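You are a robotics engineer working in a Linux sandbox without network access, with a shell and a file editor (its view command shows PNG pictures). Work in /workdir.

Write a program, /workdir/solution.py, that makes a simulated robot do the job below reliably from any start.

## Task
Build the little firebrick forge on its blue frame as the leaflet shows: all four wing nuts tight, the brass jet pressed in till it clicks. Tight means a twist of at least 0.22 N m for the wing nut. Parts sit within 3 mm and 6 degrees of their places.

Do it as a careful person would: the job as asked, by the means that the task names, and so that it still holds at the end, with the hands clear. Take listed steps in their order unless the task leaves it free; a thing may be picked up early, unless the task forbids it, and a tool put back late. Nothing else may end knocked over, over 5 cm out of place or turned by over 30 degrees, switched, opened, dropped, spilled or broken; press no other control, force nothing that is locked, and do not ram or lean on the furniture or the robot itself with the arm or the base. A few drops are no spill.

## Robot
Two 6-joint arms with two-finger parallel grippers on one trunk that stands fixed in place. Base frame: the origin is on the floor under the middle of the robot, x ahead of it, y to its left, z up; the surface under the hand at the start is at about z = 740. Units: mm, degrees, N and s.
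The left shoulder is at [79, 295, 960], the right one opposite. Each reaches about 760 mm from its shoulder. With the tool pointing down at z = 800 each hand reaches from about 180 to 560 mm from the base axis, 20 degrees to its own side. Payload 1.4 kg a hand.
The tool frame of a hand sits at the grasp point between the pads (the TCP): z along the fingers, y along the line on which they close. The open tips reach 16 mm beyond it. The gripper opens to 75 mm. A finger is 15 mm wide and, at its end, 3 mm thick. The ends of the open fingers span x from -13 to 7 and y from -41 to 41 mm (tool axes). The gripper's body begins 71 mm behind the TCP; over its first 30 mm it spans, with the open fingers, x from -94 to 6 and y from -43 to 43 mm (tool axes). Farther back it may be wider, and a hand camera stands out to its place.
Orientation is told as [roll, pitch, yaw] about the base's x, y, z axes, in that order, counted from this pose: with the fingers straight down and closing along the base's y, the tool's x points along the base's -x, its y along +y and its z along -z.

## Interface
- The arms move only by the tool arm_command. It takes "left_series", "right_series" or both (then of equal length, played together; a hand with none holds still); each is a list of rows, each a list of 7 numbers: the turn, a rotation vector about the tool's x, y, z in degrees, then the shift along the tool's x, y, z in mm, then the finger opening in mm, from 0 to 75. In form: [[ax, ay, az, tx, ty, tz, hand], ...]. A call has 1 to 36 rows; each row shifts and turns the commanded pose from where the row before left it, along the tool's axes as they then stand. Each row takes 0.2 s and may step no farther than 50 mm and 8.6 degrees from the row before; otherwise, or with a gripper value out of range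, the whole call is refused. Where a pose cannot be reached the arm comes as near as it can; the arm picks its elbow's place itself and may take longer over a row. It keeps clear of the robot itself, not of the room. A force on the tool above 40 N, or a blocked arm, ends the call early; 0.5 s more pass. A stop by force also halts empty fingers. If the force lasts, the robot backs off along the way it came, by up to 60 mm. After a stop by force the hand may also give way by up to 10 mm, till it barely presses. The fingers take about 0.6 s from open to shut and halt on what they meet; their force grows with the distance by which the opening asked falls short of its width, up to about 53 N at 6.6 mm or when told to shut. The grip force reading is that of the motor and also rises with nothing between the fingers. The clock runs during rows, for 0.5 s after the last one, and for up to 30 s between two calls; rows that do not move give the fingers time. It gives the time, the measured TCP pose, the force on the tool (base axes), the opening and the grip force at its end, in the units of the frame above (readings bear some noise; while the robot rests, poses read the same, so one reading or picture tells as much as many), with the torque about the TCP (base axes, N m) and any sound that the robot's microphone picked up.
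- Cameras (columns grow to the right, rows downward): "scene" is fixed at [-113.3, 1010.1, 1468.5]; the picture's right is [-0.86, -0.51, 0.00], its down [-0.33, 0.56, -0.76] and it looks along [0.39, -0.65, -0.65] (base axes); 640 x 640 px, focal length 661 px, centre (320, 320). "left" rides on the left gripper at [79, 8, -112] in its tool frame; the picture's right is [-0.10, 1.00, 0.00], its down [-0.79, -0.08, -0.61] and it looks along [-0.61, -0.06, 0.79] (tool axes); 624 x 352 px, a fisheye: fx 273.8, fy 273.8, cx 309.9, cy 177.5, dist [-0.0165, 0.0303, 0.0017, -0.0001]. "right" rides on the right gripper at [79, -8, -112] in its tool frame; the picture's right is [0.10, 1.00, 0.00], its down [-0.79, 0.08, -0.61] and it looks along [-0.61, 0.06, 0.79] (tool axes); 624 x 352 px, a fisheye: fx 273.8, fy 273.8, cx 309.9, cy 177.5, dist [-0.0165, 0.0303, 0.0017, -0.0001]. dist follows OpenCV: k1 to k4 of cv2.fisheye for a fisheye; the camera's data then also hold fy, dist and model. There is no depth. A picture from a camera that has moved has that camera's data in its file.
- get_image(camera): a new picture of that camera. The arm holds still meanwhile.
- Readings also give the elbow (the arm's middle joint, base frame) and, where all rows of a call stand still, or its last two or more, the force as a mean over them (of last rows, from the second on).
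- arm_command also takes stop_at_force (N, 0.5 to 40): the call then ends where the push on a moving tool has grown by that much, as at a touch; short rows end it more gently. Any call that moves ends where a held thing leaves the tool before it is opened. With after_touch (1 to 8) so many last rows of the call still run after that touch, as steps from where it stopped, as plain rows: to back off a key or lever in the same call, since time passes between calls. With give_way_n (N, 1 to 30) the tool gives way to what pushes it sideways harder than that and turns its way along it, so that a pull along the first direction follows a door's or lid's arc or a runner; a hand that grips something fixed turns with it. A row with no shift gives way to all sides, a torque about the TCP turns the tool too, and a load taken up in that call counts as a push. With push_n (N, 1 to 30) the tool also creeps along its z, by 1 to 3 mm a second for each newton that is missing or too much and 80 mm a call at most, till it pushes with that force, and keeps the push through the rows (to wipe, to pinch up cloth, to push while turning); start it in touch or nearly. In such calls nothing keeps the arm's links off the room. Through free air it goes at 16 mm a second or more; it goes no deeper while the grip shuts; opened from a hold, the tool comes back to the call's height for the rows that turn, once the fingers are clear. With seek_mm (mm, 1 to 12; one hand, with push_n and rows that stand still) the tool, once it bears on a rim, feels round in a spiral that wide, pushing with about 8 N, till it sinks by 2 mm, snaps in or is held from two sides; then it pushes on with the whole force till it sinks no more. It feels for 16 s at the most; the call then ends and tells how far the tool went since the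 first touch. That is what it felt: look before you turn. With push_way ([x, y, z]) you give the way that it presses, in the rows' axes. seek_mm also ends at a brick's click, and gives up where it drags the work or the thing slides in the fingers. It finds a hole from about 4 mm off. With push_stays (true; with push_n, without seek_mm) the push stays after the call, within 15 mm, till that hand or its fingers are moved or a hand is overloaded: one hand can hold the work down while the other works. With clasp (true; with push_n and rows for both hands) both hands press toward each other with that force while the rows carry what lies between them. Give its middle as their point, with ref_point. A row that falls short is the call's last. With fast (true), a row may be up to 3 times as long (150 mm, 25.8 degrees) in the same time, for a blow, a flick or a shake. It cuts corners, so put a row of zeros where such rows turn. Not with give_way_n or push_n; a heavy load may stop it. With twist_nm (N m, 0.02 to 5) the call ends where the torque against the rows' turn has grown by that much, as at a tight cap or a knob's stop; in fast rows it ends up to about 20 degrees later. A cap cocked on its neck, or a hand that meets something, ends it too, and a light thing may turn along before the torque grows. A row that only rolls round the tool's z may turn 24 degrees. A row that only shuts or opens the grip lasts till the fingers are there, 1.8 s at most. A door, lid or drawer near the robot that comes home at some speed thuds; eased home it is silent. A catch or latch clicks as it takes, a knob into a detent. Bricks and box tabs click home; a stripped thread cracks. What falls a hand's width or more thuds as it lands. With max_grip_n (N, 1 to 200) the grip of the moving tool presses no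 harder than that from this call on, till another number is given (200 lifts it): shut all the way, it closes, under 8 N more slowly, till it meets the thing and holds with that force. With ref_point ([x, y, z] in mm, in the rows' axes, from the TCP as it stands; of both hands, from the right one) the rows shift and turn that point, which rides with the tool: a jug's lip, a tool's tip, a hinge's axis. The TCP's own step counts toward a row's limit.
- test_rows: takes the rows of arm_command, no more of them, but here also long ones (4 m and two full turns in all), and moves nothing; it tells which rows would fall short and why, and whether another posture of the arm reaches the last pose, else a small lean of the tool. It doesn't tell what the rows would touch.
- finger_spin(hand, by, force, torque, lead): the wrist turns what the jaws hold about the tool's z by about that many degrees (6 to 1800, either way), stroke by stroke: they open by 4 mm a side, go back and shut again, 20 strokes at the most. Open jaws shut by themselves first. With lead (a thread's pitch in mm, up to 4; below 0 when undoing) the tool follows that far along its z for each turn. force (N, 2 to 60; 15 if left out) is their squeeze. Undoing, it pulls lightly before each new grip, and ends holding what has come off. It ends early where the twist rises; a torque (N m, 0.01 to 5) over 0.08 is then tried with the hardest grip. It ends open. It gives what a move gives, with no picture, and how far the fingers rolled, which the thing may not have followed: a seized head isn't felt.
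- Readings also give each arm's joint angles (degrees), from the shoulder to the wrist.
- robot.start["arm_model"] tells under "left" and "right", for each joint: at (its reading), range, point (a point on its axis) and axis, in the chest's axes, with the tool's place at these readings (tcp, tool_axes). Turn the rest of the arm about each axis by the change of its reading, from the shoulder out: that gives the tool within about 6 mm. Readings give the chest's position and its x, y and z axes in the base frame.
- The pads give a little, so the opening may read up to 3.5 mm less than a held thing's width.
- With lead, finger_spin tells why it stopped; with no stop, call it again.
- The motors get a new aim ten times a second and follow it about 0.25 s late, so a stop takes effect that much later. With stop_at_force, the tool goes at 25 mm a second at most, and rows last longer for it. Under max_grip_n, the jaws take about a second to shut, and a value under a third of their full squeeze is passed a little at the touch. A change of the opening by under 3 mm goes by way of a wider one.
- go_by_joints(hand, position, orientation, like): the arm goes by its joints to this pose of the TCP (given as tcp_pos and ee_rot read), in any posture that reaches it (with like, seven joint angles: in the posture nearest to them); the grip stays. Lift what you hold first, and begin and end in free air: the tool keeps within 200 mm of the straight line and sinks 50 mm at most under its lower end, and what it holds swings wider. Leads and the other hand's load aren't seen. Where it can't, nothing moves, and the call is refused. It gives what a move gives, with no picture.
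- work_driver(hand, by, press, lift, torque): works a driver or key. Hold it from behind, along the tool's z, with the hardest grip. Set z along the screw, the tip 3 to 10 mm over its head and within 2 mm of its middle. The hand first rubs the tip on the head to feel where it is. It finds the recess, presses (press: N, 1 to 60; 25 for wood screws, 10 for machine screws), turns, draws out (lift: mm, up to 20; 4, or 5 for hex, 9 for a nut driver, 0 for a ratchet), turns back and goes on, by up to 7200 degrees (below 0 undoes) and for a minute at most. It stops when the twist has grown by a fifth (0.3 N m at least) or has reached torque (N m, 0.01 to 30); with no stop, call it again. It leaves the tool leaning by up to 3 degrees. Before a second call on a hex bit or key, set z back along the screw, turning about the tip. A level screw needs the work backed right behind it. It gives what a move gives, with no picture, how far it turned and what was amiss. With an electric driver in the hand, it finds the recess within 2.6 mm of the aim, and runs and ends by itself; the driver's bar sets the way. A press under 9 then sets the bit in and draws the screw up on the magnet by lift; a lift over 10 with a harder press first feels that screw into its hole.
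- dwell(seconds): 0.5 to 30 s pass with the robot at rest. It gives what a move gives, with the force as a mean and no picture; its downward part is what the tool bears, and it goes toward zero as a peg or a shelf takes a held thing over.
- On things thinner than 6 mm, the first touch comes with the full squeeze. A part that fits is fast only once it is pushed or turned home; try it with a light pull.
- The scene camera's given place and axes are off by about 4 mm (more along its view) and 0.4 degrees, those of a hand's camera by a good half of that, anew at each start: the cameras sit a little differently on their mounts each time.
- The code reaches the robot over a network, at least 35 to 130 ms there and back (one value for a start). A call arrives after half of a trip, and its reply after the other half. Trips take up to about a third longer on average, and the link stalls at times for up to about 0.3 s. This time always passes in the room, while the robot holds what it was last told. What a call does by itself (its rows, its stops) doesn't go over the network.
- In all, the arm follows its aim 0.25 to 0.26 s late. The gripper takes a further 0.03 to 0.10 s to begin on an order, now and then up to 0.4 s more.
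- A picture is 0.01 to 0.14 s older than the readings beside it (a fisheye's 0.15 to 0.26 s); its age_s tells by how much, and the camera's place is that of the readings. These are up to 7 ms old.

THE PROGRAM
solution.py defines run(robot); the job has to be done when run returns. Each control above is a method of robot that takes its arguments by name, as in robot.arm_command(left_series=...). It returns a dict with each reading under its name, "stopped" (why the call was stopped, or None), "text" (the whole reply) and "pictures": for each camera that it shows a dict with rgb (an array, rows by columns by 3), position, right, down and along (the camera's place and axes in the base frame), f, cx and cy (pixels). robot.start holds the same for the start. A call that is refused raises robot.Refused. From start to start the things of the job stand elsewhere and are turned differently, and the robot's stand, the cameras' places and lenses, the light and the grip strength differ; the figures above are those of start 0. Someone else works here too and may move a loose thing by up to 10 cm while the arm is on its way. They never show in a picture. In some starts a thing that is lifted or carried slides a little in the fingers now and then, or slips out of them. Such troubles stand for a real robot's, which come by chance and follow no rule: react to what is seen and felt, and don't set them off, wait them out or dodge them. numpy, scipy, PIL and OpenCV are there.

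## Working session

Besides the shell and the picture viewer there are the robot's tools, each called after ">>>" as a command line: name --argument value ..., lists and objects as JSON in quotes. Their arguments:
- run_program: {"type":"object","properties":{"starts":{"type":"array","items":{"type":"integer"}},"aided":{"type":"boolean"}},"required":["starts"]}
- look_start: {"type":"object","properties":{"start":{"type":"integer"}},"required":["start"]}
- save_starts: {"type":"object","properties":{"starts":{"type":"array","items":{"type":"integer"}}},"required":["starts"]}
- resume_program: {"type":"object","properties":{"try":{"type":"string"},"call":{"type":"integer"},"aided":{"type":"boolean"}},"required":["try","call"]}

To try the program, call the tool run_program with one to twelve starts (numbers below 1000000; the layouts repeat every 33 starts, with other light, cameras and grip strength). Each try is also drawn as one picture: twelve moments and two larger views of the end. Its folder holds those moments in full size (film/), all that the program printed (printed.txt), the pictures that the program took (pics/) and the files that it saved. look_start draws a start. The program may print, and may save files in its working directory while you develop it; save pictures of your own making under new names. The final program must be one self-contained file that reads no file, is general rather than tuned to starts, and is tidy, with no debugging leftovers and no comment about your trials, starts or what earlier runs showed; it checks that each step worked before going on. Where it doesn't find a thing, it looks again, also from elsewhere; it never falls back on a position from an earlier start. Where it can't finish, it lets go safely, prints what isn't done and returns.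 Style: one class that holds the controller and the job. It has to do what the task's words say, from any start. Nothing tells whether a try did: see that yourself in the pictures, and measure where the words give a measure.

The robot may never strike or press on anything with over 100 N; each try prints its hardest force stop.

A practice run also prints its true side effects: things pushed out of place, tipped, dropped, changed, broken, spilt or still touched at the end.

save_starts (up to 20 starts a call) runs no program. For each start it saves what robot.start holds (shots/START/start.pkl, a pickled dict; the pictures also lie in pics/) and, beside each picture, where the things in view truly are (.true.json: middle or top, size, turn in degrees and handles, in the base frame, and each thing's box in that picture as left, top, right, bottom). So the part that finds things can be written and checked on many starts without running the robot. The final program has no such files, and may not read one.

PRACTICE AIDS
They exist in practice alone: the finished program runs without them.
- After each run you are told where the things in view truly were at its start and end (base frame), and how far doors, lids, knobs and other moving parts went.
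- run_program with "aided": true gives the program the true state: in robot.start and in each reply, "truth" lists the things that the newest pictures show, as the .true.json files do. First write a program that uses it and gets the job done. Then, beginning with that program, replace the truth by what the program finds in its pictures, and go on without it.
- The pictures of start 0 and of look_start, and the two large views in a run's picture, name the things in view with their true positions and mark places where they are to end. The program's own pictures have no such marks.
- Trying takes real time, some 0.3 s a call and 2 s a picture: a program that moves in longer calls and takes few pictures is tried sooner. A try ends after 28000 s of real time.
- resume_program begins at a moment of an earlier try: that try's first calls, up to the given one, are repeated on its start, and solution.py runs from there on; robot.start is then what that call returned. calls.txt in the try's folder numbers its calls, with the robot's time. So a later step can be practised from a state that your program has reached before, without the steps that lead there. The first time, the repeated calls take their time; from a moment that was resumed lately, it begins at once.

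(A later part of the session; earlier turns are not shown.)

```bash
cd /workdir && cat src/d_pictures.py src/e_filter.py
```

```text
# ---------------------------------------------------------------- pictures

LIGHT = ((np.arange(256) / 255) ** 1.5).astype(np.float32)
TONE_AXES = np.float32([[1 / 3, 1, 0], [1 / 3, -1, -1], [1 / 3, 0, 1]])
TONE_CELLS = 40
TONE_LOW, TONE_STEP = np.float32([-2, -.6, -.75]), np.float32([.085, .033, .037])


def colour_table():
    """For each colour and each cell of tones, the chance that the tone belongs to the colour."""
    tones = TONE_LOW + TONE_STEP * np.indices([TONE_CELLS] * 3).reshape(3, -1).T
    chances = []
    for weight, scatter, knots in COLOURS.values():
        best = 0
        for tone in beads(np.array(knots), .1)[:, :3]:
            wide = scatter * (1 + max(-tone[0], 0))
            off = (((tones - tone) / (.16, .025 * wide, .035 * wide)) ** 2).sum(1)
            best = np.maximum(best, weight * (1 + off / 8) ** -5.5 / wide)
        chances.append(best)
    rivals = np.full((len(COLOURS),) * 2, .1)
    rivals[0] = rivals[:, 0] = rivals[np.diag_indices(len(COLOURS))] = 1
    return np.float32(chances / (rivals @ chances + 1e-4))


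CHANCES = colour_table()


def colour_chance(view, colour, pixels):
    return CHANCES[colour, sample(view.tones, pixels, cv2.INTER_NEAREST)]


def make_lens(picture):
    angles = np.linspace(0, 1.6, 800)
    bent = angles * np.polyval([*picture['dist'][::-1], 1], angles ** 2)
    return Record(focal=np.array([picture['f'], picture['fy']]), angles=angles, bent=bent,
                  centre=np.array([picture['cx'], picture['cy']]),
                  size=np.array(picture['rgb'].shape[1::-1]))


def project(lens, points):
    off_axis = np.hypot(points[..., 0], points[..., 1]) + 1e-9
    bent = np.interp(np.arctan2(off_axis, points[..., 2]), lens.angles, lens.bent)
    return points[..., :2] * (bent / off_axis)[..., None] * lens.focal + lens.centre


def rays(lens, pixels):
    flat = (pixels - lens.centre) / lens.focal
    angle = np.interp(norm(flat), lens.bent, lens.angles)[..., None]
    return np.concatenate([unit(flat) * np.sin(angle), np.cos(angle)], -1)


def in_picture(lens, pixels):
    off = pixels - (lens.size - 1) / 2
    return (np.abs(off) < lens.size / 2 - 4).all(-1) & (norm(off) < lens.size[0] / 2 - 8)


def sample(image, pixels, method=cv2.INTER_LINEAR):
    return cv2.remap(image, pixels.astype(np.float32), None, method,
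                     borderMode=cv2.BORDER_REPLICATE)


def visible_edges(lens, form, M, others):
    """Points on those edges that show of a shape whose pose in the camera's axes is M."""
    edges = contours(form, inverse(M)[:3, 3])
    pixels = project(lens, apply(M, edges[:, :3]))
    along = project(lens, apply(M, edges[:, :3] + edges[:, 3:6])) - pixels
    length = norm(along) * in_picture(lens, pixels)
    keep = np.flatnonzero(np.diff(np.cumsum(length) // max(1.5, length.sum() / 450), prepend=0))
    keep = keep[~hidden(apply(M, edges[keep, :3]), [(form, M, -.1)] + others)]
    edges, pixels, along = edges[keep], pixels[keep], unit(along[keep])
    across = np.c_[-along[:, 1], along[:, 0]]
    beside = np.abs(across @ pixels.T - (across * pixels).sum(1)[:, None])
    ahead = np.abs(along @ pixels.T - (along * pixels).sum(1)[:, None])
    crowded = ((beside > .6) & (beside < 2.2) & (ahead < max(1., length.sum() / 800))
               & (np.abs(along @ along.T) > .9)).any(1)
    sides = 3000 * rays(lens, np.vstack([pixels + 1.2 * across, pixels - 1.2 * across]))
    covered = hidden(sides, [(form, M, 0.)]).reshape(2, -1).astype(int)
    points = apply(M, edges[:, :3])
    gain = np.stack([((project(lens, points + .01 * axis) - pixels) * across).sum(1) / .01
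                     for axis in M[:3, :3].T], 1)
    return Record(points=edges[:, :3], pixels=pixels, across=across,
                  inward=covered[0] - covered[1], crowded=crowded,
                  colours=edges[:, 6].astype(int), gain=np.c_[gain, np.cross(edges[:, :3], gain)])


def edge_candidates(view, edges, reach):
    """Steps in the picture across each edge point: how far off they lie and how well they suit."""
    steps = np.arange(-reach - 2., reach + 2.1, .5)
    pixels = edges.pixels[:, None] + steps[:, None] * edges.across[:, None]
    along = edges.across[:, None, ::-1] * (1, -1)
    light = cv2.LUT(view.rgb, LIGHT)
    profile = sum(sample(light, pixels + k * along, cv2.INTER_CUBIC) for k in (-1, 0, 1)) / 3
    slope = norm(profile[:, 2:] - profile[:, :-2])[:, 2:-2]
    before, here, after = slope[:, :-2], slope[:, 1:-1], slope[:, 2:]
    offsets = steps[4:-4] + .25 * (before - after) / np.minimum(before - 2 * here + after, -1e-9)
    contrast = 1.5 * here / (norm(profile[:, 4:-4]) + .03)
    worth = ((here > before) & (here >= after)) * np.clip((contrast - .04) / .16, 0, 1)
    own = colour_chance(view, edges.colours[:, None], pixels)
    ahead, behind = own[:, 8:], own[:, :-8]
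    inward = edges.inward[:, None]
    inside, outside = np.where(inward > 0, ahead, behind), np.where(inward > 0, behind, ahead)
    worth *= .2 + .8 * np.where(inward == 0, .5 * np.maximum(ahead, behind),
                                inside * (1 - .6 * outside))
    best = np.argsort(-worth, 1)[:, :min(2 + reach // 3, 6)]
    return np.take_along_axis(offsets, best, 1), np.take_along_axis(worth, best, 1)


def fit_edges(view, form, M, prior, others):
    """Fits a shape to the picture, starting from the pose M with the covariance prior.

    Gives the small motion found, the information that the picture holds about it, and the share
    of the edges that were met; or None if too little of the shape is in view.
    """
    step, stiffness = np.zeros(6), np.linalg.inv(prior)
    for attempt in range(4):
        edges = visible_edges(view.lens, form, M @ motion(step), others)
        if len(edges.pixels) < 12:
            return None
        gain = edges.gain
        trust = np.where(edges.crowded, .3, 1) / (1 + len(gain) / 30)
        spread = .5 if attempt else np.percentile(((gain @ prior) * gain).sum(1), 80) ** .5
        offsets, worth = edge_candidates(view, edges, int(min(3 * spread + 2, 30)))
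        starts = np.random.default_rng(0).normal(size=(int(min(5 * spread ** 2, 150)), 6))
        tries = step + np.vstack([np.zeros(6), starts @ np.linalg.cholesky(prior).T])
        for width in np.geomspace(np.clip(.6 * spread, .9, 4), .6, 8 if spread > 1 else 4):
            misses = offsets - ((tries - step) @ gain.T)[..., None]
            chance = worth * np.exp(-.5 * (misses / width) ** 2)
            total = chance.sum(2)
            weight = trust * total / (total + .08) / (.6 * width) ** 2
            wanted = (chance * offsets).sum(2) / (total + 1e-9) + gain @ step
            scores = (2 * np.log1p(total / .08) @ trust
                      - .5 * ((tries @ stiffness) * tries).sum(1))
            best = np.argsort(-scores)[:int(.65 * len(scores)) + 2]
            information = (gain.T * weight[best, None]) @ gain
            pull = (weight * wanted)[best] @ gain
            tries = np.linalg.solve(information + stiffness, pull[..., None])[..., 0]
        moved = np.abs(gain @ (tries[0] - step)).max()
        step = tries[0]
        if moved < 1.:
            break
    met = np.average((total / (total + .08))[best[0]],
                     weights=trust * np.where(edges.inward, 1, .3))
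    inside = edges.pixels + 1.5 * edges.inward[:, None] * edges.across
    filled = colour_chance(view, edges.colours[:, None], inside[:, None]).mean()
    return Record(filled=filled, step=step, information=information[0], pull=pull[0], met=met,
                  shown=np.abs(gain @ step).mean(),
                  count=len(gain), good=met > .45 and step @ stiffness @ step < 40)


# ---------------------------------------------------------------- charts of the table

CELL = 3.


def grid(xs, ys):
    return np.dstack(np.meshgrid(np.arange(*xs, CELL), np.arange(*ys, CELL), TABLE_Z,
                                 indexing='ij'))


def uncovered(view, bodies):
    """A mask, of a quarter of the picture's size, of what these bodies leave in sight."""
    pixels = np.mgrid[:view.lens.size[0]:4, :view.lens.size[1]:4].T
    covered = hidden(3000 * rays(view.lens, pixels.reshape(-1, 2)), bodies)
    return np.float32(in_picture(view.lens, pixels) & ~covered.reshape(pixels.shape[:2]))


def chart(views, colour, points):
    """How well the colour shows at these points in all views, the near ones counting most."""
    total, weights = 0, .03
    for view in views:
        local = apply(inverse(view.camera), points)
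        pixels = project(view.lens, local)
        weight = sample(view.free, pixels / 4) * (400 / norm(local)) ** 3
        total = total + weight * (colour_chance(view, colour, pixels) - .3)
        weights = weights + weight
    return np.float32(total / weights + .3)


def match(views, form, stance, points):
    """For each point on the table, how well a shape in this stance fits there, and its turn."""
    hull = apply(stance, form.hull)
    span = CELL * (norm(hull[:, :2]).max() // CELL + 4)
    around = grid((-span, span + 1), (-span, span + 1)) * (1, 1, 0)
    heights = form.heights if lean(stance) < 1 else hull[:, 2].max() * np.array([.3, .7])
    charts = [chart(views, form.colours[0], points + z * EZ) for z in heights]
    period = form.period if lean(stance) < 1 else 360
    best, yaws = np.full(points.shape[:2], -1.), np.zeros(points.shape[:2])
    for yaw in np.arange(0, period or 1, min(900 / span, 20)):
        kernels = []
        for z in heights:
            gap = distance(form.solids, apply(inverse(turn('z', yaw) @ stance), around + z * EZ))
            kernels.append([np.clip(.5 - gap / CELL, 0, 1), np.abs(gap - 7) < 4])
        kernels = np.float32(kernels) / np.sum(kernels, (0, 2, 3), keepdims=True)
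        score = sum(cv2.filter2D(c, -1, inside - .7 * ring) for c, (inside, ring)
                    in zip(charts, kernels))
        yaws[score > best], best = yaw, np.maximum(best, score)
    return best, yaws


def end_of_wood(places, share):
    """Where the wood ends on the way along these places."""
    gone = np.convolve(share < .25, np.ones(4), 'valid') == 4
    return places[gone.argmax() if gone.any() else -1]


# ---------------------------------------------------------------- the robot and its job

# An arm's errors: joint offsets, joint give under load, shift and lean of its foot, shift and
# turn of its camera, and the joints' play at the moment.
OFFSET, GIVE, FOOT, MOUNT, PLAY = (slice(6 * k, 6 * k + 6) for k in range(5))
USUAL_ERRORS = np.r_[0, .5, 0, 0, 0, 0, 0, .04, .03, .48, .97, .9,
                     0, 0, 2, .1 * DEG, -.95 * DEG, 0, np.zeros(12)]
ERROR_SPREAD = np.r_[.45, .45, .55, 2.4, 1.3, 3, 0, .02, .04, .1, .15, .2,
                     3, 3, 3, .15 * DEG, .35 * DEG, 0, 1.6, 1.6, 2.5, [.25 * DEG] * 3,
                     .1, .05, .05, .06, .08, .08]
ERROR_CAUSES = np.diag(ERROR_SPREAD)
ERROR_CAUSES[[12, 13], [3, 4]] = ERROR_SPREAD[3:5] * (4.2, -1.5)
TRAIL = np.array([.55, 0, 0, .05, .22, .2])     # share of a joint's lag that its link adds


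def spread(across, up, tilt, yaw):
    """Covariance of a pose, from its spreads in mm and degrees."""
    return np.diag(np.square([across, across, up, tilt * DEG, tilt * DEG, yaw * DEG]))


PICTURE_NOISE = spread(.08, .08, .04, .04)
SIZE_DOUBT = .4
SHOVE = spread(3, .05, .03, 3)
SLIP = np.diag(np.square([4, .3, 4, 2 * DEG, 8 * DEG, 2 * DEG]))

# Where the left and the right hand look from: bearing, reach, tilt and roll.
SURVEY = [((0, 215, 0, 0), (0, 215, 0, 0)), ((-50, 250, 0, 0), (-4, 330, 4, -70)),
          ((-38, 410, 11, -20), (-4, 440, 15, -50)), ((-12, 440, 15, 50), (8, 440, 15, 45)),
          ((25, 410, 11, 20), (40, 410, 11, 20)), ((50, 260, 0, 0), (50, 250, 0, 0)),
          ((8, 330, 4, 80), (14, 330, 4, -85))]


class Setback(Exception):
    """A step did not work out."""


class ForgeBuilder:
    """Controls both arms, keeps track of all parts and builds the forge."""

    def __init__(self, robot):
        self.robot = robot
        self.things, self.views, self.built = [], [], []
        self.dice, self.whim = np.random.default_rng(0), 0.
        self.table = Record(front=300., right=-450., back=850., left=550.)
        self.covariance = np.kron(np.eye(2), ERROR_CAUSES @ ERROR_CAUSES.T)
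        self.arms = []
        for k, hand in enumerate(HANDS):
            points = robot.start['arm_model'][hand]['point']
            base = np.round(robot.start['chest position']) + (*points[0][:2], points[1][2])
            self.arms.append(Record(
                kind='arm', hand=hand, side=1 - 2 * k, base=base, errors=USUAL_ERRORS.copy(),
                slots=np.arange(30) + 30 * k, held=None, q=None, wood=None, burden=0.))
        for arm in self.arms:
            arm.aim = self.read_pose(robot.start, arm)
            arm.grip = min(robot.start[arm.hand + '_opening'], 75)
        self.take_readings(robot.start)

    # ------------------------------------------------------------ the filter

    @staticmethod
    def read_pose(reply, arm):
        roll, pitch, yaw = reply[arm.hand + '_ee_rot']
        return (shift(*reply[arm.hand + '_tcp_pos'])
                @ turn('z', yaw) @ turn('y', pitch) @ turn('x', roll) @ DOWN)

    def take_readings(self, reply):
        self.reply = reply
        for arm in self.arms:
            s = arm.side
            q = np.delete(reply[arm.hand + '_joint angles'], 2) * (-s, 1, 1, 1, s, s)
            q[4] -= 90 * s
            weights = np.repeat([.03 / .12, .03 / (.06 * DEG)], 3)
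            J = jacobian(arm.base, q) * weights[:, None]
            rest = step_between(forward(arm.base, q), self.read_pose(reply, arm)) * weights
            q += np.linalg.solve(J.T @ J + np.eye(6), J.T @ rest)
            if arm.q is not None:
                self.forget_play(arm, np.abs(q - arm.q))
            arm.q, arm.opening = q, reply[arm.hand + '_opening']
            arm.lag = backward(arm.base, arm.aim)[0] - q
            self.refresh(arm)

    def forget_play(self, arm, travel):
        """The farther a joint has moved, the less is known of its play."""
        kept, slots = np.exp(-travel / .3), arm.slots[PLAY]
        arm.errors[PLAY] *= kept
        self.covariance[slots] *= kept[:, None]
        self.covariance[:, slots] *= kept
        self.covariance[slots, slots] += (1 - kept ** 2) * ERROR_SPREAD[PLAY] ** 2

    @staticmethod
    def load_torques(arm, q):
        centre, weight = FINGERTIP, arm.burden
        if arm.held:
            form = SHAPES[arm.held.kind]
            centre, weight = apply(arm.held.pose, form.centre), form.weight + arm.burden
        return joint_torques(arm.base, q, apply(forward(arm.base, q), centre), -weight * EZ)

    def strain(self, arm):
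        """How far the joints trail their command because of friction or of a touch."""
        return arm.lag + self.load_torques(arm, arm.q) / STIFFNESS

    @staticmethod
    def foot(arm):
        return shift(*arm.base) @ motion(arm.errors[FOOT]) @ shift(*-arm.base)

    def refresh(self, arm):
        """Works out where the tool truly is, and how that depends on the arm's errors."""
        load, strain = self.load_torques(arm, arm.q), self.strain(arm)
        touch = (np.clip(strain, -1.5 * FRICTION, 1.5 * FRICTION) - strain) * STIFFNESS
        torques = own_weight_torques(arm.base, arm.q) + load + touch
        q = (arm.q + arm.errors[OFFSET] + arm.errors[GIVE] * torques + arm.errors[PLAY]
             - TRAIL * np.clip(strain, -FRICTION, FRICTION))
        arm.tool = self.foot(arm) @ forward(arm.base, q)
        J = jacobian(arm.base, q)
        arm.gain = np.hstack([J, J * torques, adjoint(inverse(arm.tool) @ shift(*arm.base)),
                              np.zeros((6, 6)), J])

    def where(self, body):
        """The pose of a thing, or of an arm's tool, in the base frame."""
        if body.kind == 'arm':
            return body.tool
        return self.where(body.parent) @ body.pose if body.parent else body.pose

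    def gain(self, body):
        """How a body moves, in its own axes, with each number of the filter."""
        G = np.zeros((6, len(self.covariance)))
        if body is None:
            return G
        G[:, body.slots] = body.gain if body.kind == 'arm' else np.eye(6)
        if body.kind != 'arm':
            G += adjoint(inverse(body.pose)) @ self.gain(body.parent)
        return G

    def camera(self, arm):
        mount = CAMERA[arm.hand] @ motion(arm.errors[MOUNT])
        G = adjoint(inverse(mount)) @ self.gain(arm)
        G[:, arm.slots[MOUNT]] = np.eye(6)
        return arm.tool @ mount, G

    def learn(self, G, information, pull, noise=PICTURE_NOISE):
        """Takes in a measurement of the motion G x state, given in information form."""
        shared = self.covariance @ G.T
        damping = np.linalg.inv(np.eye(6) + information @ (G @ shared + noise))
        change = shared @ damping @ pull
        self.covariance -= shared @ damping @ information @ shared.T
        self.covariance = (self.covariance + self.covariance.T) / 2
        for arm in self.arms:
            arm.errors += change[arm.slots]
            arm.tool = arm.tool @ motion(arm.gain @ change[arm.slots])
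        for thing in self.things:
            thing.pose = thing.pose @ motion(change[thing.slots])

    def add_thing(self, kind, pose, doubt):
        taken = [thing.slots[0] for thing in self.things]
        first = next(k for k in itertools.count(60, 6) if k not in taken)
        thing = Record(kind=kind, slots=first + np.arange(6), fitted=False)
        self.covariance = np.pad(self.covariance, (0, max(first + 6 - len(self.covariance), 0)))
        self.things.append(thing)
        self.put(thing, pose, doubt)
        return thing

    def put(self, thing, pose, doubt, parent=None):
        """Forgets where a thing was and takes it to be at this pose on its parent."""
        thing.pose, thing.parent, thing.misses = pose, parent, 0
        self.covariance[thing.slots] = self.covariance[:, thing.slots] = 0
        self.unsettle(thing, doubt)

    def unsettle(self, thing, doubt):
        """Adds doubt about a thing: in the tool's axes if it is held, else in the base's."""
        level = shift(*SHAPES[thing.kind].centre)
        level[:3, :3] = self.where(thing)[:3, :3].T
        A = adjoint(inverse(thing.pose) @ shift(z=10) if thing.parent in self.arms else level)
        self.covariance[np.ix_(thing.slots, thing.slots)] += A @ doubt @ A.T

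    def attach(self, thing, parent):
        """From now on the thing moves with the parent: an arm, another thing or None."""
        pose = inverse(self.where(parent)) @ self.where(thing) if parent else self.where(thing)
        G = self.gain(thing) - adjoint(inverse(pose)) @ self.gain(parent)
        self.covariance[thing.slots] = G @ self.covariance
        self.covariance[:, thing.slots] = self.covariance @ G.T
        thing.pose, thing.parent = pose, parent

    # ------------------------------------------------------------ seeing

    def other(self, arm):
        return self.arms[arm is self.arms[0]]

    @staticmethod
    def hand_bodies(tool, opening):
        return [(PALM, tool)] + [(FINGERS[s], tool @ shift(y=s * opening / 2)) for s in FINGERS]

    def arm_bodies(self, arm):
        """The shapes that an arm is made of, each with its pose."""
        return (self.hand_bodies(arm.tool, arm.opening) + [(CAMERA_ARM, arm.tool)]
                + list(zip(ARM_LINKS, link_poses(arm.base, arm.q)[1:4])))

    def make_view(self, arm, picture):
        """A picture together with the robot's state and the colours as against the table's."""
        camera = self.camera(arm)[0]
        view = Record(arm=arm, rgb=np.ascontiguousarray(picture['rgb']), lens=make_lens(picture),
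                      reply=self.reply, aims=[a.aim for a in self.arms])
        self.place_view(view)
        pixels = np.mgrid[:view.lens.size[0]:8, :view.lens.size[1]:8].reshape(2, -1).T
        pixels = pixels[in_picture(view.lens, pixels)]
        ways = rays(view.lens, pixels)
        spots = ways * ((TABLE_Z - camera[2, 3]) / np.minimum(ways @ camera[2, :3], -.01))[:, None]
        bare = (self.table_margin(apply(camera, spots)) > 0) & ~hidden(spots, self.blockers(view))
        logs = np.log(view.rgb + np.float32(6))
        tones = cv2.blur(logs, (3, 3))[pixels[bare, 1], pixels[bare, 0]]
        if len(tones) > 40 or arm.wood is None:
            warmth = tones[:, 0] - tones[:, 2]
            wood = np.median(tones[warmth >= np.percentile(warmth, 60)], 0)
            for _ in range(3):
                likeness = np.exp(-.5 * norm((tones - wood) @ TONE_AXES / (.25, .04, .06)) ** 2)
                wood = np.average(tones, 0, likeness + 1e-9)
            arm.wood = wood if arm.wood is None else (arm.wood + wood) / 2
        cells = ((logs - np.float32(arm.wood)) @ TONE_AXES - TONE_LOW) / TONE_STEP
        view.tones = (np.rint(cells).clip(0, TONE_CELLS - 1)
                      @ np.float32([TONE_CELLS ** 2, TONE_CELLS, 1])).astype(np.uint16)
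        return view

    def place_view(self, view):
        arm = view.arm
        view.camera = self.camera(arm)[0]
        view.robot = ([(*body, 1.) for body in self.hand_bodies(arm.tool, arm.opening)]
                      + [(*body, 5.) for body in self.arm_bodies(self.other(arm))])

    def table_margin(self, points):
        """How far the points lie inside the table's edges."""
        x, y, table = points[..., 0], points[..., 1], self.table
        return np.min([x - table.front, table.back - x, y - table.right, table.left - y], 0)

    def blockers(self, view, but=None):
        """All that can hide something in this view, in the camera's axes."""
        bodies = view.robot + [(SHAPES[t.kind], self.where(t), -.8)
                               for t in self.things if t is not but]
        back = inverse(view.camera)
        return [(form, back @ T, grow) for form, T, grow in bodies]

    def sight_fingers(self, view):
        """Learns from the own fingers how the camera sits on the hand."""
        arm = view.arm
        for side, form in FINGERS.items():
            camera, G = self.camera(arm)
            finger_pose = shift(y=side * arm.opening / 2)
            M = inverse(camera) @ arm.tool @ finger_pose
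            G = adjoint(inverse(finger_pose)) @ self.gain(arm) - adjoint(inverse(M)) @ G
            fit = fit_edges(view, form, M, G @ self.covariance @ G.T + 9 * PICTURE_NOISE, [])
            if fit and fit.met > .5:
                self.learn(G, fit.information, fit.pull, 9 * PICTURE_NOISE)

    def sight(self, view, thing, doubt=None, enough=.45):
        """Fits a thing in a view and learns from it. Gives the fit, or None if out of sight."""
        self.place_view(view)
        form, M = SHAPES[thing.kind], inverse(view.camera) @ self.where(thing)
        middle = apply(M, form.centre)
        if norm(middle) > 18 * form.radius or middle[2] < -form.radius:
            return None
        G = self.gain(thing) - adjoint(inverse(M)) @ self.camera(view.arm)[1]
        ray = np.r_[inverse(M)[:3, 3] - form.centre, 0, 0, 0] * SIZE_DOUBT / form.radius
        before, noise = self.covariance.copy(), PICTURE_NOISE + np.outer(ray, ray)
        if doubt is not None:
            self.unsettle(thing, doubt)
        fit = fit_edges(view, form, M, G @ self.covariance @ G.T + noise, self.blockers(view, thing))
        if fit:
            fit.good &= fit.met > enough
        if fit and fit.good and (thing.parent not in self.arms or fit.shown > .4):
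            self.learn(G, fit.information, fit.pull, noise)
        else:
            self.covariance = before
        return fit
```

```bash
cd /workdir && cat src/f_find.py src/g_move.py
```

```text
    # ------------------------------------------------------------ finding

    def of_kind(self, *kinds):
        return [thing for thing in self.things if thing.kind in kinds]

    def remember(self):
        return (self.covariance.copy(), [arm.errors.copy() for arm in self.arms],
                {thing: thing.pose for thing in self.things})

    def recall(self, memory):
        covariance, errors, poses = memory
        self.covariance, self.things = covariance.copy(), list(poses)
        for thing in poses:
            thing.pose = poses[thing]
        for arm, kept in zip(self.arms, errors):
            arm.errors = kept.copy()
            self.refresh(arm)

    def revisit(self, views):
        """Goes through earlier views, with the arms in the filter as they stood for each."""
        now = Record(reply=self.reply, aims=[arm.aim for arm in self.arms])
        for view in [*views, now]:
            for arm, aim in zip(self.arms, view.aims):
                arm.aim = aim
            self.take_readings(view.reply)
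            if view is not now:
                yield view
                self.place_view(view)

    def sight_all(self, view, moved=None, doubt=None):
        """Fits everything in the view, the largest first, and last a thing that may have moved."""
        def smallness(thing):
            return norm(self.where(thing)[:3, 3] - view.camera[:3, 3]) / SHAPES[thing.kind].radius

        log = []
        for thing in sorted(self.things, key=lambda thing: (thing is moved, smallness(thing))):
            held = thing.parent in self.arms
            if held and thing.parent is not view.arm:
                continue
            fit = self.sight(view, thing, doubt if thing is moved else SLIP / 50 if held else None)
            if fit and not fit.good and fit.count > 40:
                fit = self.sight(view, thing, SLIP if held else SHOVE, .6)
                log.append('~')
            thing.fit = fit
            if fit and (fit.good or fit.count > 25):
                thing.misses = 0 if fit.good or fit.filled > .6 else thing.misses + 1
                if thing is moved or held or not fit.good or thing.kind == 'frame':
                    log.append('%s%s %d %.2f %.2f' % (thing.kind, '' if fit.good else '!', fit.count, fit.met, fit.filled))
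        self.trace('  see', *log)
        return bool(moved and moved.fit and moved.fit.good)

    def put_as_seen(self, view, thing, pose):
        """Takes a thing to be about where it shows in the view, wherever that truly is."""
        self.put(thing, pose, spread(60, .05, .03, 250 / SHAPES[thing.kind].radius + 2))
        camera, G = self.camera(view.arm)
        M = inverse(camera) @ pose
        ray = unit(inverse(M)[:3, 3])
        self.learn(self.gain(thing) - adjoint(inverse(M)) @ G,
                   np.pad(np.eye(3) - np.outer(ray, ray), (0, 3))
                   / (2 + SHAPES[thing.kind].radius / 40) ** 2, np.zeros(6))

    def confirm(self, thing, poses, views, belief=0.):
        """Tries the thing at each of the poses and keeps the one that the views bear out best."""
        before, best, enough = self.remember(), None, .5
        middle = apply(poses[0], SHAPES[thing.kind].centre)
        views = sorted((view for view in views if in_picture(
            view.lens, project(view.lens, apply(inverse(view.camera), middle)))),
            key=lambda view: norm(view.camera[:3, 3] - middle))[:7]
        for pose in poses:
            fits = []
            for view in self.revisit(views):
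                if not fits:
                    self.put_as_seen(view, thing, pose)
                fits.append(self.sight(view, thing))
            met = ((sum(fit.met * fit.count for fit in fits if fit and fit.good) + 30 * belief)
                   / (sum(fit.count for fit in fits if fit) + 30))
            self.trace('confirm', thing.kind, pose[:2, 3], '%.2f' % met)
            if met > enough:
                best, enough = self.remember(), met
            self.recall(before)
        self.recall(best or before)
        return enough if best else 0

    def mask(self, views, but=None):
        for view in views:
            view.free = uncovered(view, [(form, T, grow + 3)
                                         for form, T, grow in self.blockers(view, but)])

    def candidates(self, kind, views, points, stance):
        """Poses at which a thing of this kind seems to be, the likeliest first."""
        form = SHAPES[kind]
        score, yaws = match(views, form, stance, points)
        score[self.table_margin(points) < 8] = 0

        def rule_out(form, pose, margin):
            level = points + (apply(pose, form.middles[0])[2] - TABLE_Z) * EZ
            score[distance(form.solids[:1], apply(inverse(pose), level)) < margin] = 0

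        for thing in self.things:
            rule_out(SHAPES[thing.kind], self.where(thing), 5)
        while score.max() > .22:
            k = np.unravel_index(score.argmax(), score.shape)
            pose = shift(*points[k]) @ turn('z', yaws[k]) @ stance
            self.trace('candidate', kind, pose[:2, 3], yaws[k], '%.2f' % score.max())
            yield pose, score.max()
            rule_out(form, pose, 18)

    def whole_table(self):
        return grid((self.table.front - 30, self.table.back),
                    (self.table.right, self.table.left + 30))

    def find_frame(self):
        """Finds the frame with each arm in turn, which takes the worst errors out of both."""
        frame = self.frame = self.add_thing('frame', np.eye(4), 0 * PICTURE_NOISE)
        points, blue = grid((150, 850), (-400, 500)), list(COLOURS).index('blue')
        for arm in self.arms:
            views = sorted((view for view in self.views if view.arm is arm),
                           key=lambda view: -(CHANCES[blue, view.tones] > .97).sum())
            self.mask(views, frame)
            before, tries = self.remember(), []
            for count, wrist in itertools.product((1, 3), (0, 1.2, -1.2, 2.2, -2.2)):
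                self.recall(before)
                arm.errors += wrist * ERROR_CAUSES[:, 3]
                placed = list(self.revisit(views[:5]))
                score, yaws = match(placed[:count], SHAPES['frame'], np.eye(4), points)
                k = np.unravel_index(score.argmax(), score.shape)
                poses = shift(*points[k]) @ turn('z', yaws[k] + np.arange(0, 360, 90))
                tries.append((self.confirm(frame, poses, placed), self.remember()))
                if tries[-1][0] > .74:
                    break
            met, best = max(tries, key=lambda found: found[0])
            if not met:
                self.things.remove(frame)
                return False
            self.recall(best)
        for view in self.revisit(self.views):
            self.sight(view, frame)
        return True

    def find_table(self):
        """Finds the table's front edge, and its right end, where a wall stands."""
        points = grid((100, 650), (-850, 400))[::-1, ::-1]
        self.mask(self.views)
        wood = chart(self.views, 0, points)
        xs, ys = points[:, 0, 0], points[0, :, 1]
        front = end_of_wood(xs[xs < 450], np.percentile(wood[xs < 450][:, ys > -450], 75, 1))
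        right = end_of_wood(ys[ys < -300], np.percentile(wood[xs > front][:, ys < -300], 75, 0))
        self.table = Record(front=front, back=front + TABLE_DEPTH,
                            right=right, left=right + TABLE_LENGTH)

    def find_leaflet(self):
        """Finds the sloping board by its rim, which is pale on its inner side only."""
        form, pale = SHAPES['leaflet'], list(COLOURS).index('pale')
        rim = form.edges[::16, :3]
        inward = 12 * unit(np.cross(form.edges[::16, 3:6], 1.7 * EX - EZ))
        x, y, yaw = np.mgrid[480:self.table.back - 150:12, -100:650:12, -10:11:5].reshape(3, -1)
        poses = shift(x, y, TABLE_Z) @ turn('z', yaw)
        score = (chart(self.views, pale, apply(poses, rim + inward))
                 - .7 * chart(self.views, pale, apply(poses, rim - inward))).mean(1)
        leaflet = self.add_thing('leaflet', poses[score.argmax()], spread(15, .05, .03, 4))
        self.confirm(leaflet, poses[np.argsort(-score)[:3]], self.views)

    def is_bored(self, pose, views):
        spots = apply(pose, grid((-9, 10), (-9, 10)) * (1, 1, 0) + 32 * EZ)
        shades = []
        for view in views:
            local = apply(inverse(view.camera), np.vstack(
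                [spots + along * pose[:3, 0] for along in (0, -35, 35)]))
            pixels = project(view.lens, local)
            hole, *beside = sample(view.rgb, pixels).reshape(3, -1).mean(1)
            if sample(view.free, pixels / 4).min() > .5:
                shades.append(hole / np.mean(beside))
        return bool(shades and np.median(shades) < .85)

    def find(self, kind, views, points):
        """Looks in the views for the things of a kind whose places are not known."""
        kinds = ('flat', 'bored') if kind in ('flat', 'bored') else (kind,)
        missing = sum(COUNTS[k] for k in kinds) - len(self.of_kind(*kinds))
        if not missing:
            return
        self.mask(views)
        form = SHAPES[kind]
        stance = shift(*-form.centre[:2], 14 * (kind == 'pipe'))
        for pose, score in itertools.islice(self.candidates(kind, views, points, stance),
                                            missing + 4):
            name = kinds[len(kinds) > 1 and self.is_bored(pose, views)]
            if len(self.of_kind(name)) == COUNTS[name]:
                continue
            thing = self.add_thing(name, pose, 0 * PICTURE_NOISE)
            if not self.confirm(thing, [pose], views, 1.25 * score):
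                self.things.remove(thing)
            if len(self.of_kind(*kinds)) == sum(COUNTS[k] for k in kinds):
                break

    def trace(self, *words):
        pass

    def checkpoint(self, name):
        pass

    # ------------------------------------------------------------ planning ways

    def posture(self, arm, tools):
        """The joint readings at which the tool truly has these poses, and their spare range."""
        q, spare = backward(arm.base, inverse(self.foot(arm)) @ tools)
        q = q - arm.errors[OFFSET]
        return q, np.minimum(spare, np.minimum(q - JOINT_LOW, JOINT_HIGH - q).min(-1) + 2)

    def tool_at(self, arm, q):
        return self.foot(arm) @ forward(arm.base, q + arm.errors[OFFSET])

    def obstacles(self, arm, but=(), partner=True):
        table = self.table
        room = [(TRUNK, np.eye(4)), (SLAB, shift(z=TABLE_Z)),
                (SLAB, shift(y=table.right + 8) @ turn('x', -90)),
                (SLAB, shift(table.back) @ turn('y', -90))]
        return (room + partner * self.arm_bodies(self.other(arm))
                + [(SHAPES[t.kind], self.where(t)) for t in self.things
                   if t is not arm.held and t not in but])

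    def clearance(self, arm, tools, opening, obstacles, load=None, far=15.):
        """For each tool pose, how far the arm and its load (shape, pose in hand) keep off."""
        links = link_poses(arm.base, backward(arm.base, tools)[0])[1:4]
        palm, *fingers = self.hand_bodies(tools, opening)
        bodies = ([(*finger, 0) for finger in fingers] + [(*palm, 3), (CAMERA_ARM, tools, 2)]
                  + [(*link, 5) for link in zip(ARM_LINKS[1:], links[1:])])
        if load:
            bodies.append((load[0], tools @ load[1], 0))
        least = np.full(len(tools), far)
        for form, poses, extra in bodies:
            middles = apply(poses, form.centre[None])[:, 0]
            for other, pose in obstacles:
                near = (least > -8) & (norm(middles - apply(pose, other.centre))
                                       < form.radius + other.radius + far)
                if near.any():
                    least[near] = np.minimum(
                        least[near], gaps(form, poses[near], other, pose, far + extra) - extra)
        return least

    def route(self, arm, goal, partner=True):
        """Postures that lead to the goal pose with nothing in the way, or None."""
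        obstacles = self.obstacles(arm, partner=partner)
        load = arm.held and (SHAPES[arm.held.kind], arm.held.pose)

        def room(q):
            return self.clearance(arm, self.tool_at(arm, q), arm.opening, obstacles, load, 20.)

        ends = np.array([arm.tool, goal])
        nodes = self.posture(arm, ends)[0]
        tight = room(nodes)
        stops = [tool_pose(arm.base, q[0], reach, z, tilt, q[5]) for q in nodes for reach, z, tilt
                 in ((420, 930, 10), (270, 990, 0), (430, 1040, 25), (330, 1110, 30))]
        for (end, q), up in itertools.product(zip(ends, nodes), (30, 65, 105, 145, 190)):
            pivot = shift(*end[:3, 3]) @ turn('z', q[0])
            raised = shift(z=up) @ pivot @ turn('y', np.arange(0, -50, -7)) @ inverse(pivot) @ end
            stops.append(raised[(self.posture(arm, raised)[1] > 1).argmax()])
        q, spare = self.posture(arm, np.array(stops))
        nodes = np.vstack([nodes, q[(spare > 0) & (room(q) > min(tight.min() - 2, 4))]])
        lengths = np.abs((nodes[:, None] - nodes) * (1.3, 1.5, 1.2, .5, 1, 1)).max(2) + 12
        costs, checked = lengths.copy(), set()
        while True:
            way = cheapest_way(costs)
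            if way is None:
                return None
            legs = set(zip(way, way[1:])) - checked
            if not legs:
                return nodes[way]
            i, j = max(legs, key=lambda leg: (leg[1] == 1, leg[0] == 0))
            q = np.linspace(nodes[i], nodes[j], int(lengths[i, j] / 3))
            free, off = room(q), np.abs(q[:, None] - nodes[:2]).max(2)
            liked, needed = (np.minimum((tight - 2 + off * slope).min(1), most)
                             for slope, most in ((.5, 16), (.05, 4)))
            costs[i, j] += np.inf if any(free < needed) else max(0, *(liked - free)) ** 2
            checked.add((i, j))

    # ------------------------------------------------------------ moving

    def order(self, arm, q):
        """The joint angles to command for a posture, allowing for the weight that bends the arm."""
        load = self.load_torques(arm, q)
        return (q - load / STIFFNESS
                - arm.errors[GIVE] * (own_weight_torques(arm.base, q) + load))

    def play(self, orders, **options):
        """Sends rows of joint angles for one arm or both. Tells whether they ran to their end."""
        present = {arm: backward(arm.base, arm.aim)[0] for arm in orders}
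        lead = max(len(line(arm.aim, forward(arm.base, orders[arm][0]), 25.)) for arm in orders)
        orders = {arm: [*np.linspace(present[arm], rows[0], lead + 1)[1:-1], *rows]
                  for arm, rows in orders.items()}
        count = max(len(rows) for rows in orders.values())
        for part in np.array_split(np.arange(count), -(-count // 36)):
            series = {}
            for arm, rows in orders.items():
                poses = [arm.aim, *forward(arm.base, np.take(rows, part, 0, mode='clip'))]
                steps = [step_between(A, B) for A, B in zip(poses, poses[1:])]
                series[arm.hand + '_series'] = [
                    np.r_[step[3:] / DEG, step[:3], arm.grip].round(5).tolist() for step in steps]
                arm.aim = poses[-1]
            reply = self.robot.arm_command(**series, **options)
            if reply['stopped'] or 'push_n' in options:
                self.trace('stop', reply['stopped'])
                for arm in orders:
                    arm.aim = self.read_pose(reply, arm)
            self.take_readings(reply)
            if reply['stopped']:
                return False
        return True

    def rows(self, arm, path, pace, least=2, start=None):
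        """Rows that lead from the present command, or from start, through these postures."""
        orders = np.array([self.order(arm, q) for q in path])
        if start is None:
            start = backward(arm.base, arm.aim)[0]
        return eased(orders + np.linspace(start - orders[0], 0, len(path)), pace, least)

    def rows_along(self, arm, way, pace):
        rows = [None]
        for a, b in zip(way, way[1:]):
            rows += list(self.rows(arm, np.linspace(a, b, 16), pace, start=rows[-1]))
        return rows[1:]

    def travel(self, goals):
        """Takes one arm or both through free air to their goal poses."""
        ways = {arm: self.route(arm, goal, len(goals) == 1) for arm, goal in goals.items()}
        if any(way is None for way in ways.values()):
            raise Setback('no free way')
        if not self.play({arm: self.rows_along(arm, way, 45) for arm, way in ways.items()}):
            raise Setback(self.reply['stopped'])
        for arm in goals:
            if (np.abs(self.strain(arm)) > FRICTION + .8).any():
                self.trace('  excess', self.strain(arm))
                self.anchor(arm)
                self.trace('  then', self.strain(arm))

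    def anchor(self, arm):
        """Makes sure that the robot's commanded pose is the one that is kept here."""
        R = arm.aim @ DOWN
        angles = np.arctan2(R[2, 1], R[2, 2]), -np.arcsin(R[2, 0]), np.arctan2(R[1, 0], R[0, 0])
        self.take_readings(self.robot.go_by_joints(
            hand=arm.hand, position=R[:3, 3].tolist(), orientation=np.degrees(angles).tolist(),
            like=self.reply[arm.hand + '_joint angles']))

    def reach(self, arm, goal):
        """Takes a hand to the goal, with the other one out of the way."""
        idle = self.other(arm)
        home = tool_pose(idle.base, 12 + 24 * idle.side, 225, 990)
        if norm(idle.tool[:3, 3] - home[:3, 3]) > 30:
            self.travel({idle: home})
        self.travel({arm: goal})

    def straight_rows(self, arm, goal, pace=14., least=2, start=None):
        """Rows for a straight move, each joint led by as much as its friction holds it back."""
        start = arm.tool if start is None else start
        path, spare = self.posture(arm, np.array([start, *line(start, goal)]))
        if spare[-1] < min(spare[0] - .5, -2):
            raise Setback('the place is out of reach')
        orders = np.array([self.order(arm, q) for q in path])
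        return eased(orders, pace, least) + .9 * np.clip(path[-1] - path[0], -FRICTION, FRICTION)

    def glide(self, arm, goal, pace=14.):
        return self.play({arm: self.straight_rows(arm, goal, pace)})

    def settle(self, arm, goal, within, point=FINGERTIP, height=1.3, twist=1.5):
        """Corrects the command till a point of the tool is where it is at the goal pose.

        The last bit is left to the wrist, whose joints move in the smallest jerks.
        """
        for count in range(7):
            miss = apply(goal, point) - apply(arm.tool, point)
            spin = (arm.tool[:3, :3] @ step_between(arm.tool, goal)[3:])[2] / DEG
            loose = 1 + count / 6
            if max(norm(miss[:2]) / within, abs(miss[2]) / height, abs(spin) / twist) < loose:
                break
            if abs(miss[2]) > height * loose or norm(miss[:2]) > 3:
                change = .8 * np.diff(self.posture(arm, np.array([arm.tool, goal]))[0], axis=0)[0]
            else:
                level = shift(*apply(arm.tool, point))
                J = adjoint(inverse(level) @ arm.tool) @ jacobian(arm.base, arm.q)
                J = J[[0, 1, 5], 3:] * [[1 / within], [1 / within], [1 / DEG / twist]]
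                change = np.r_[0, 0, 0, 1.1 * np.linalg.solve(
                    J.T @ J + .2 * np.eye(3), J.T @ np.r_[miss[:2] / within, spin / twist])]
            strain = self.strain(arm)
            lead = .7 * np.clip(2 * change, -FRICTION, FRICTION)
            wanted = change + np.where((lead - strain) * change > .05, lead, strain)
            change = np.clip(wanted, -.6 - 1.5 * FRICTION, .6 + 1.5 * FRICTION) - strain
            if np.abs(change).max() < .02:
                break
            self.play({arm: [arm.q + arm.lag + change]})
        self.trace('  settle', count, miss, spin)

    def grip(self, arm, opening, **options):
        arm.grip = float(np.clip(opening, 0, 75))
        self.play({arm: [arm.q + arm.lag]}, **options)

    def look(self, arm):
        """Takes a picture with a hand's camera."""
        picture = self.robot.get_image(camera=arm.hand)['pictures'][arm.hand]
        self.views = self.views[-23:] + [self.make_view(arm, picture)]
        return self.views[-1]

    def observe(self, arm, moved=None, doubt=SHOVE):
        return self.sight_all(self.look(arm), moved, doubt)

    def survey(self):
        """Looks over the table with both hands and finds everything on it."""
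        for pair in SURVEY:
            self.travel({arm: tool_pose(arm.base, bearing, reach, 990, tilt, roll)
                         for arm, (bearing, reach, tilt, roll) in zip(self.arms, pair)})
            for arm in self.arms:
                self.sight_fingers(self.look(arm))
        if not self.find_frame():
            raise Setback('the frame is not to be seen')
        self.find_table()
        self.find_leaflet()
        for kind in SHAPES:
            self.find(kind, self.views, self.whole_table())
            if kind == 'bar':
                for view in self.revisit(self.views):
                    self.sight_all(view)
```

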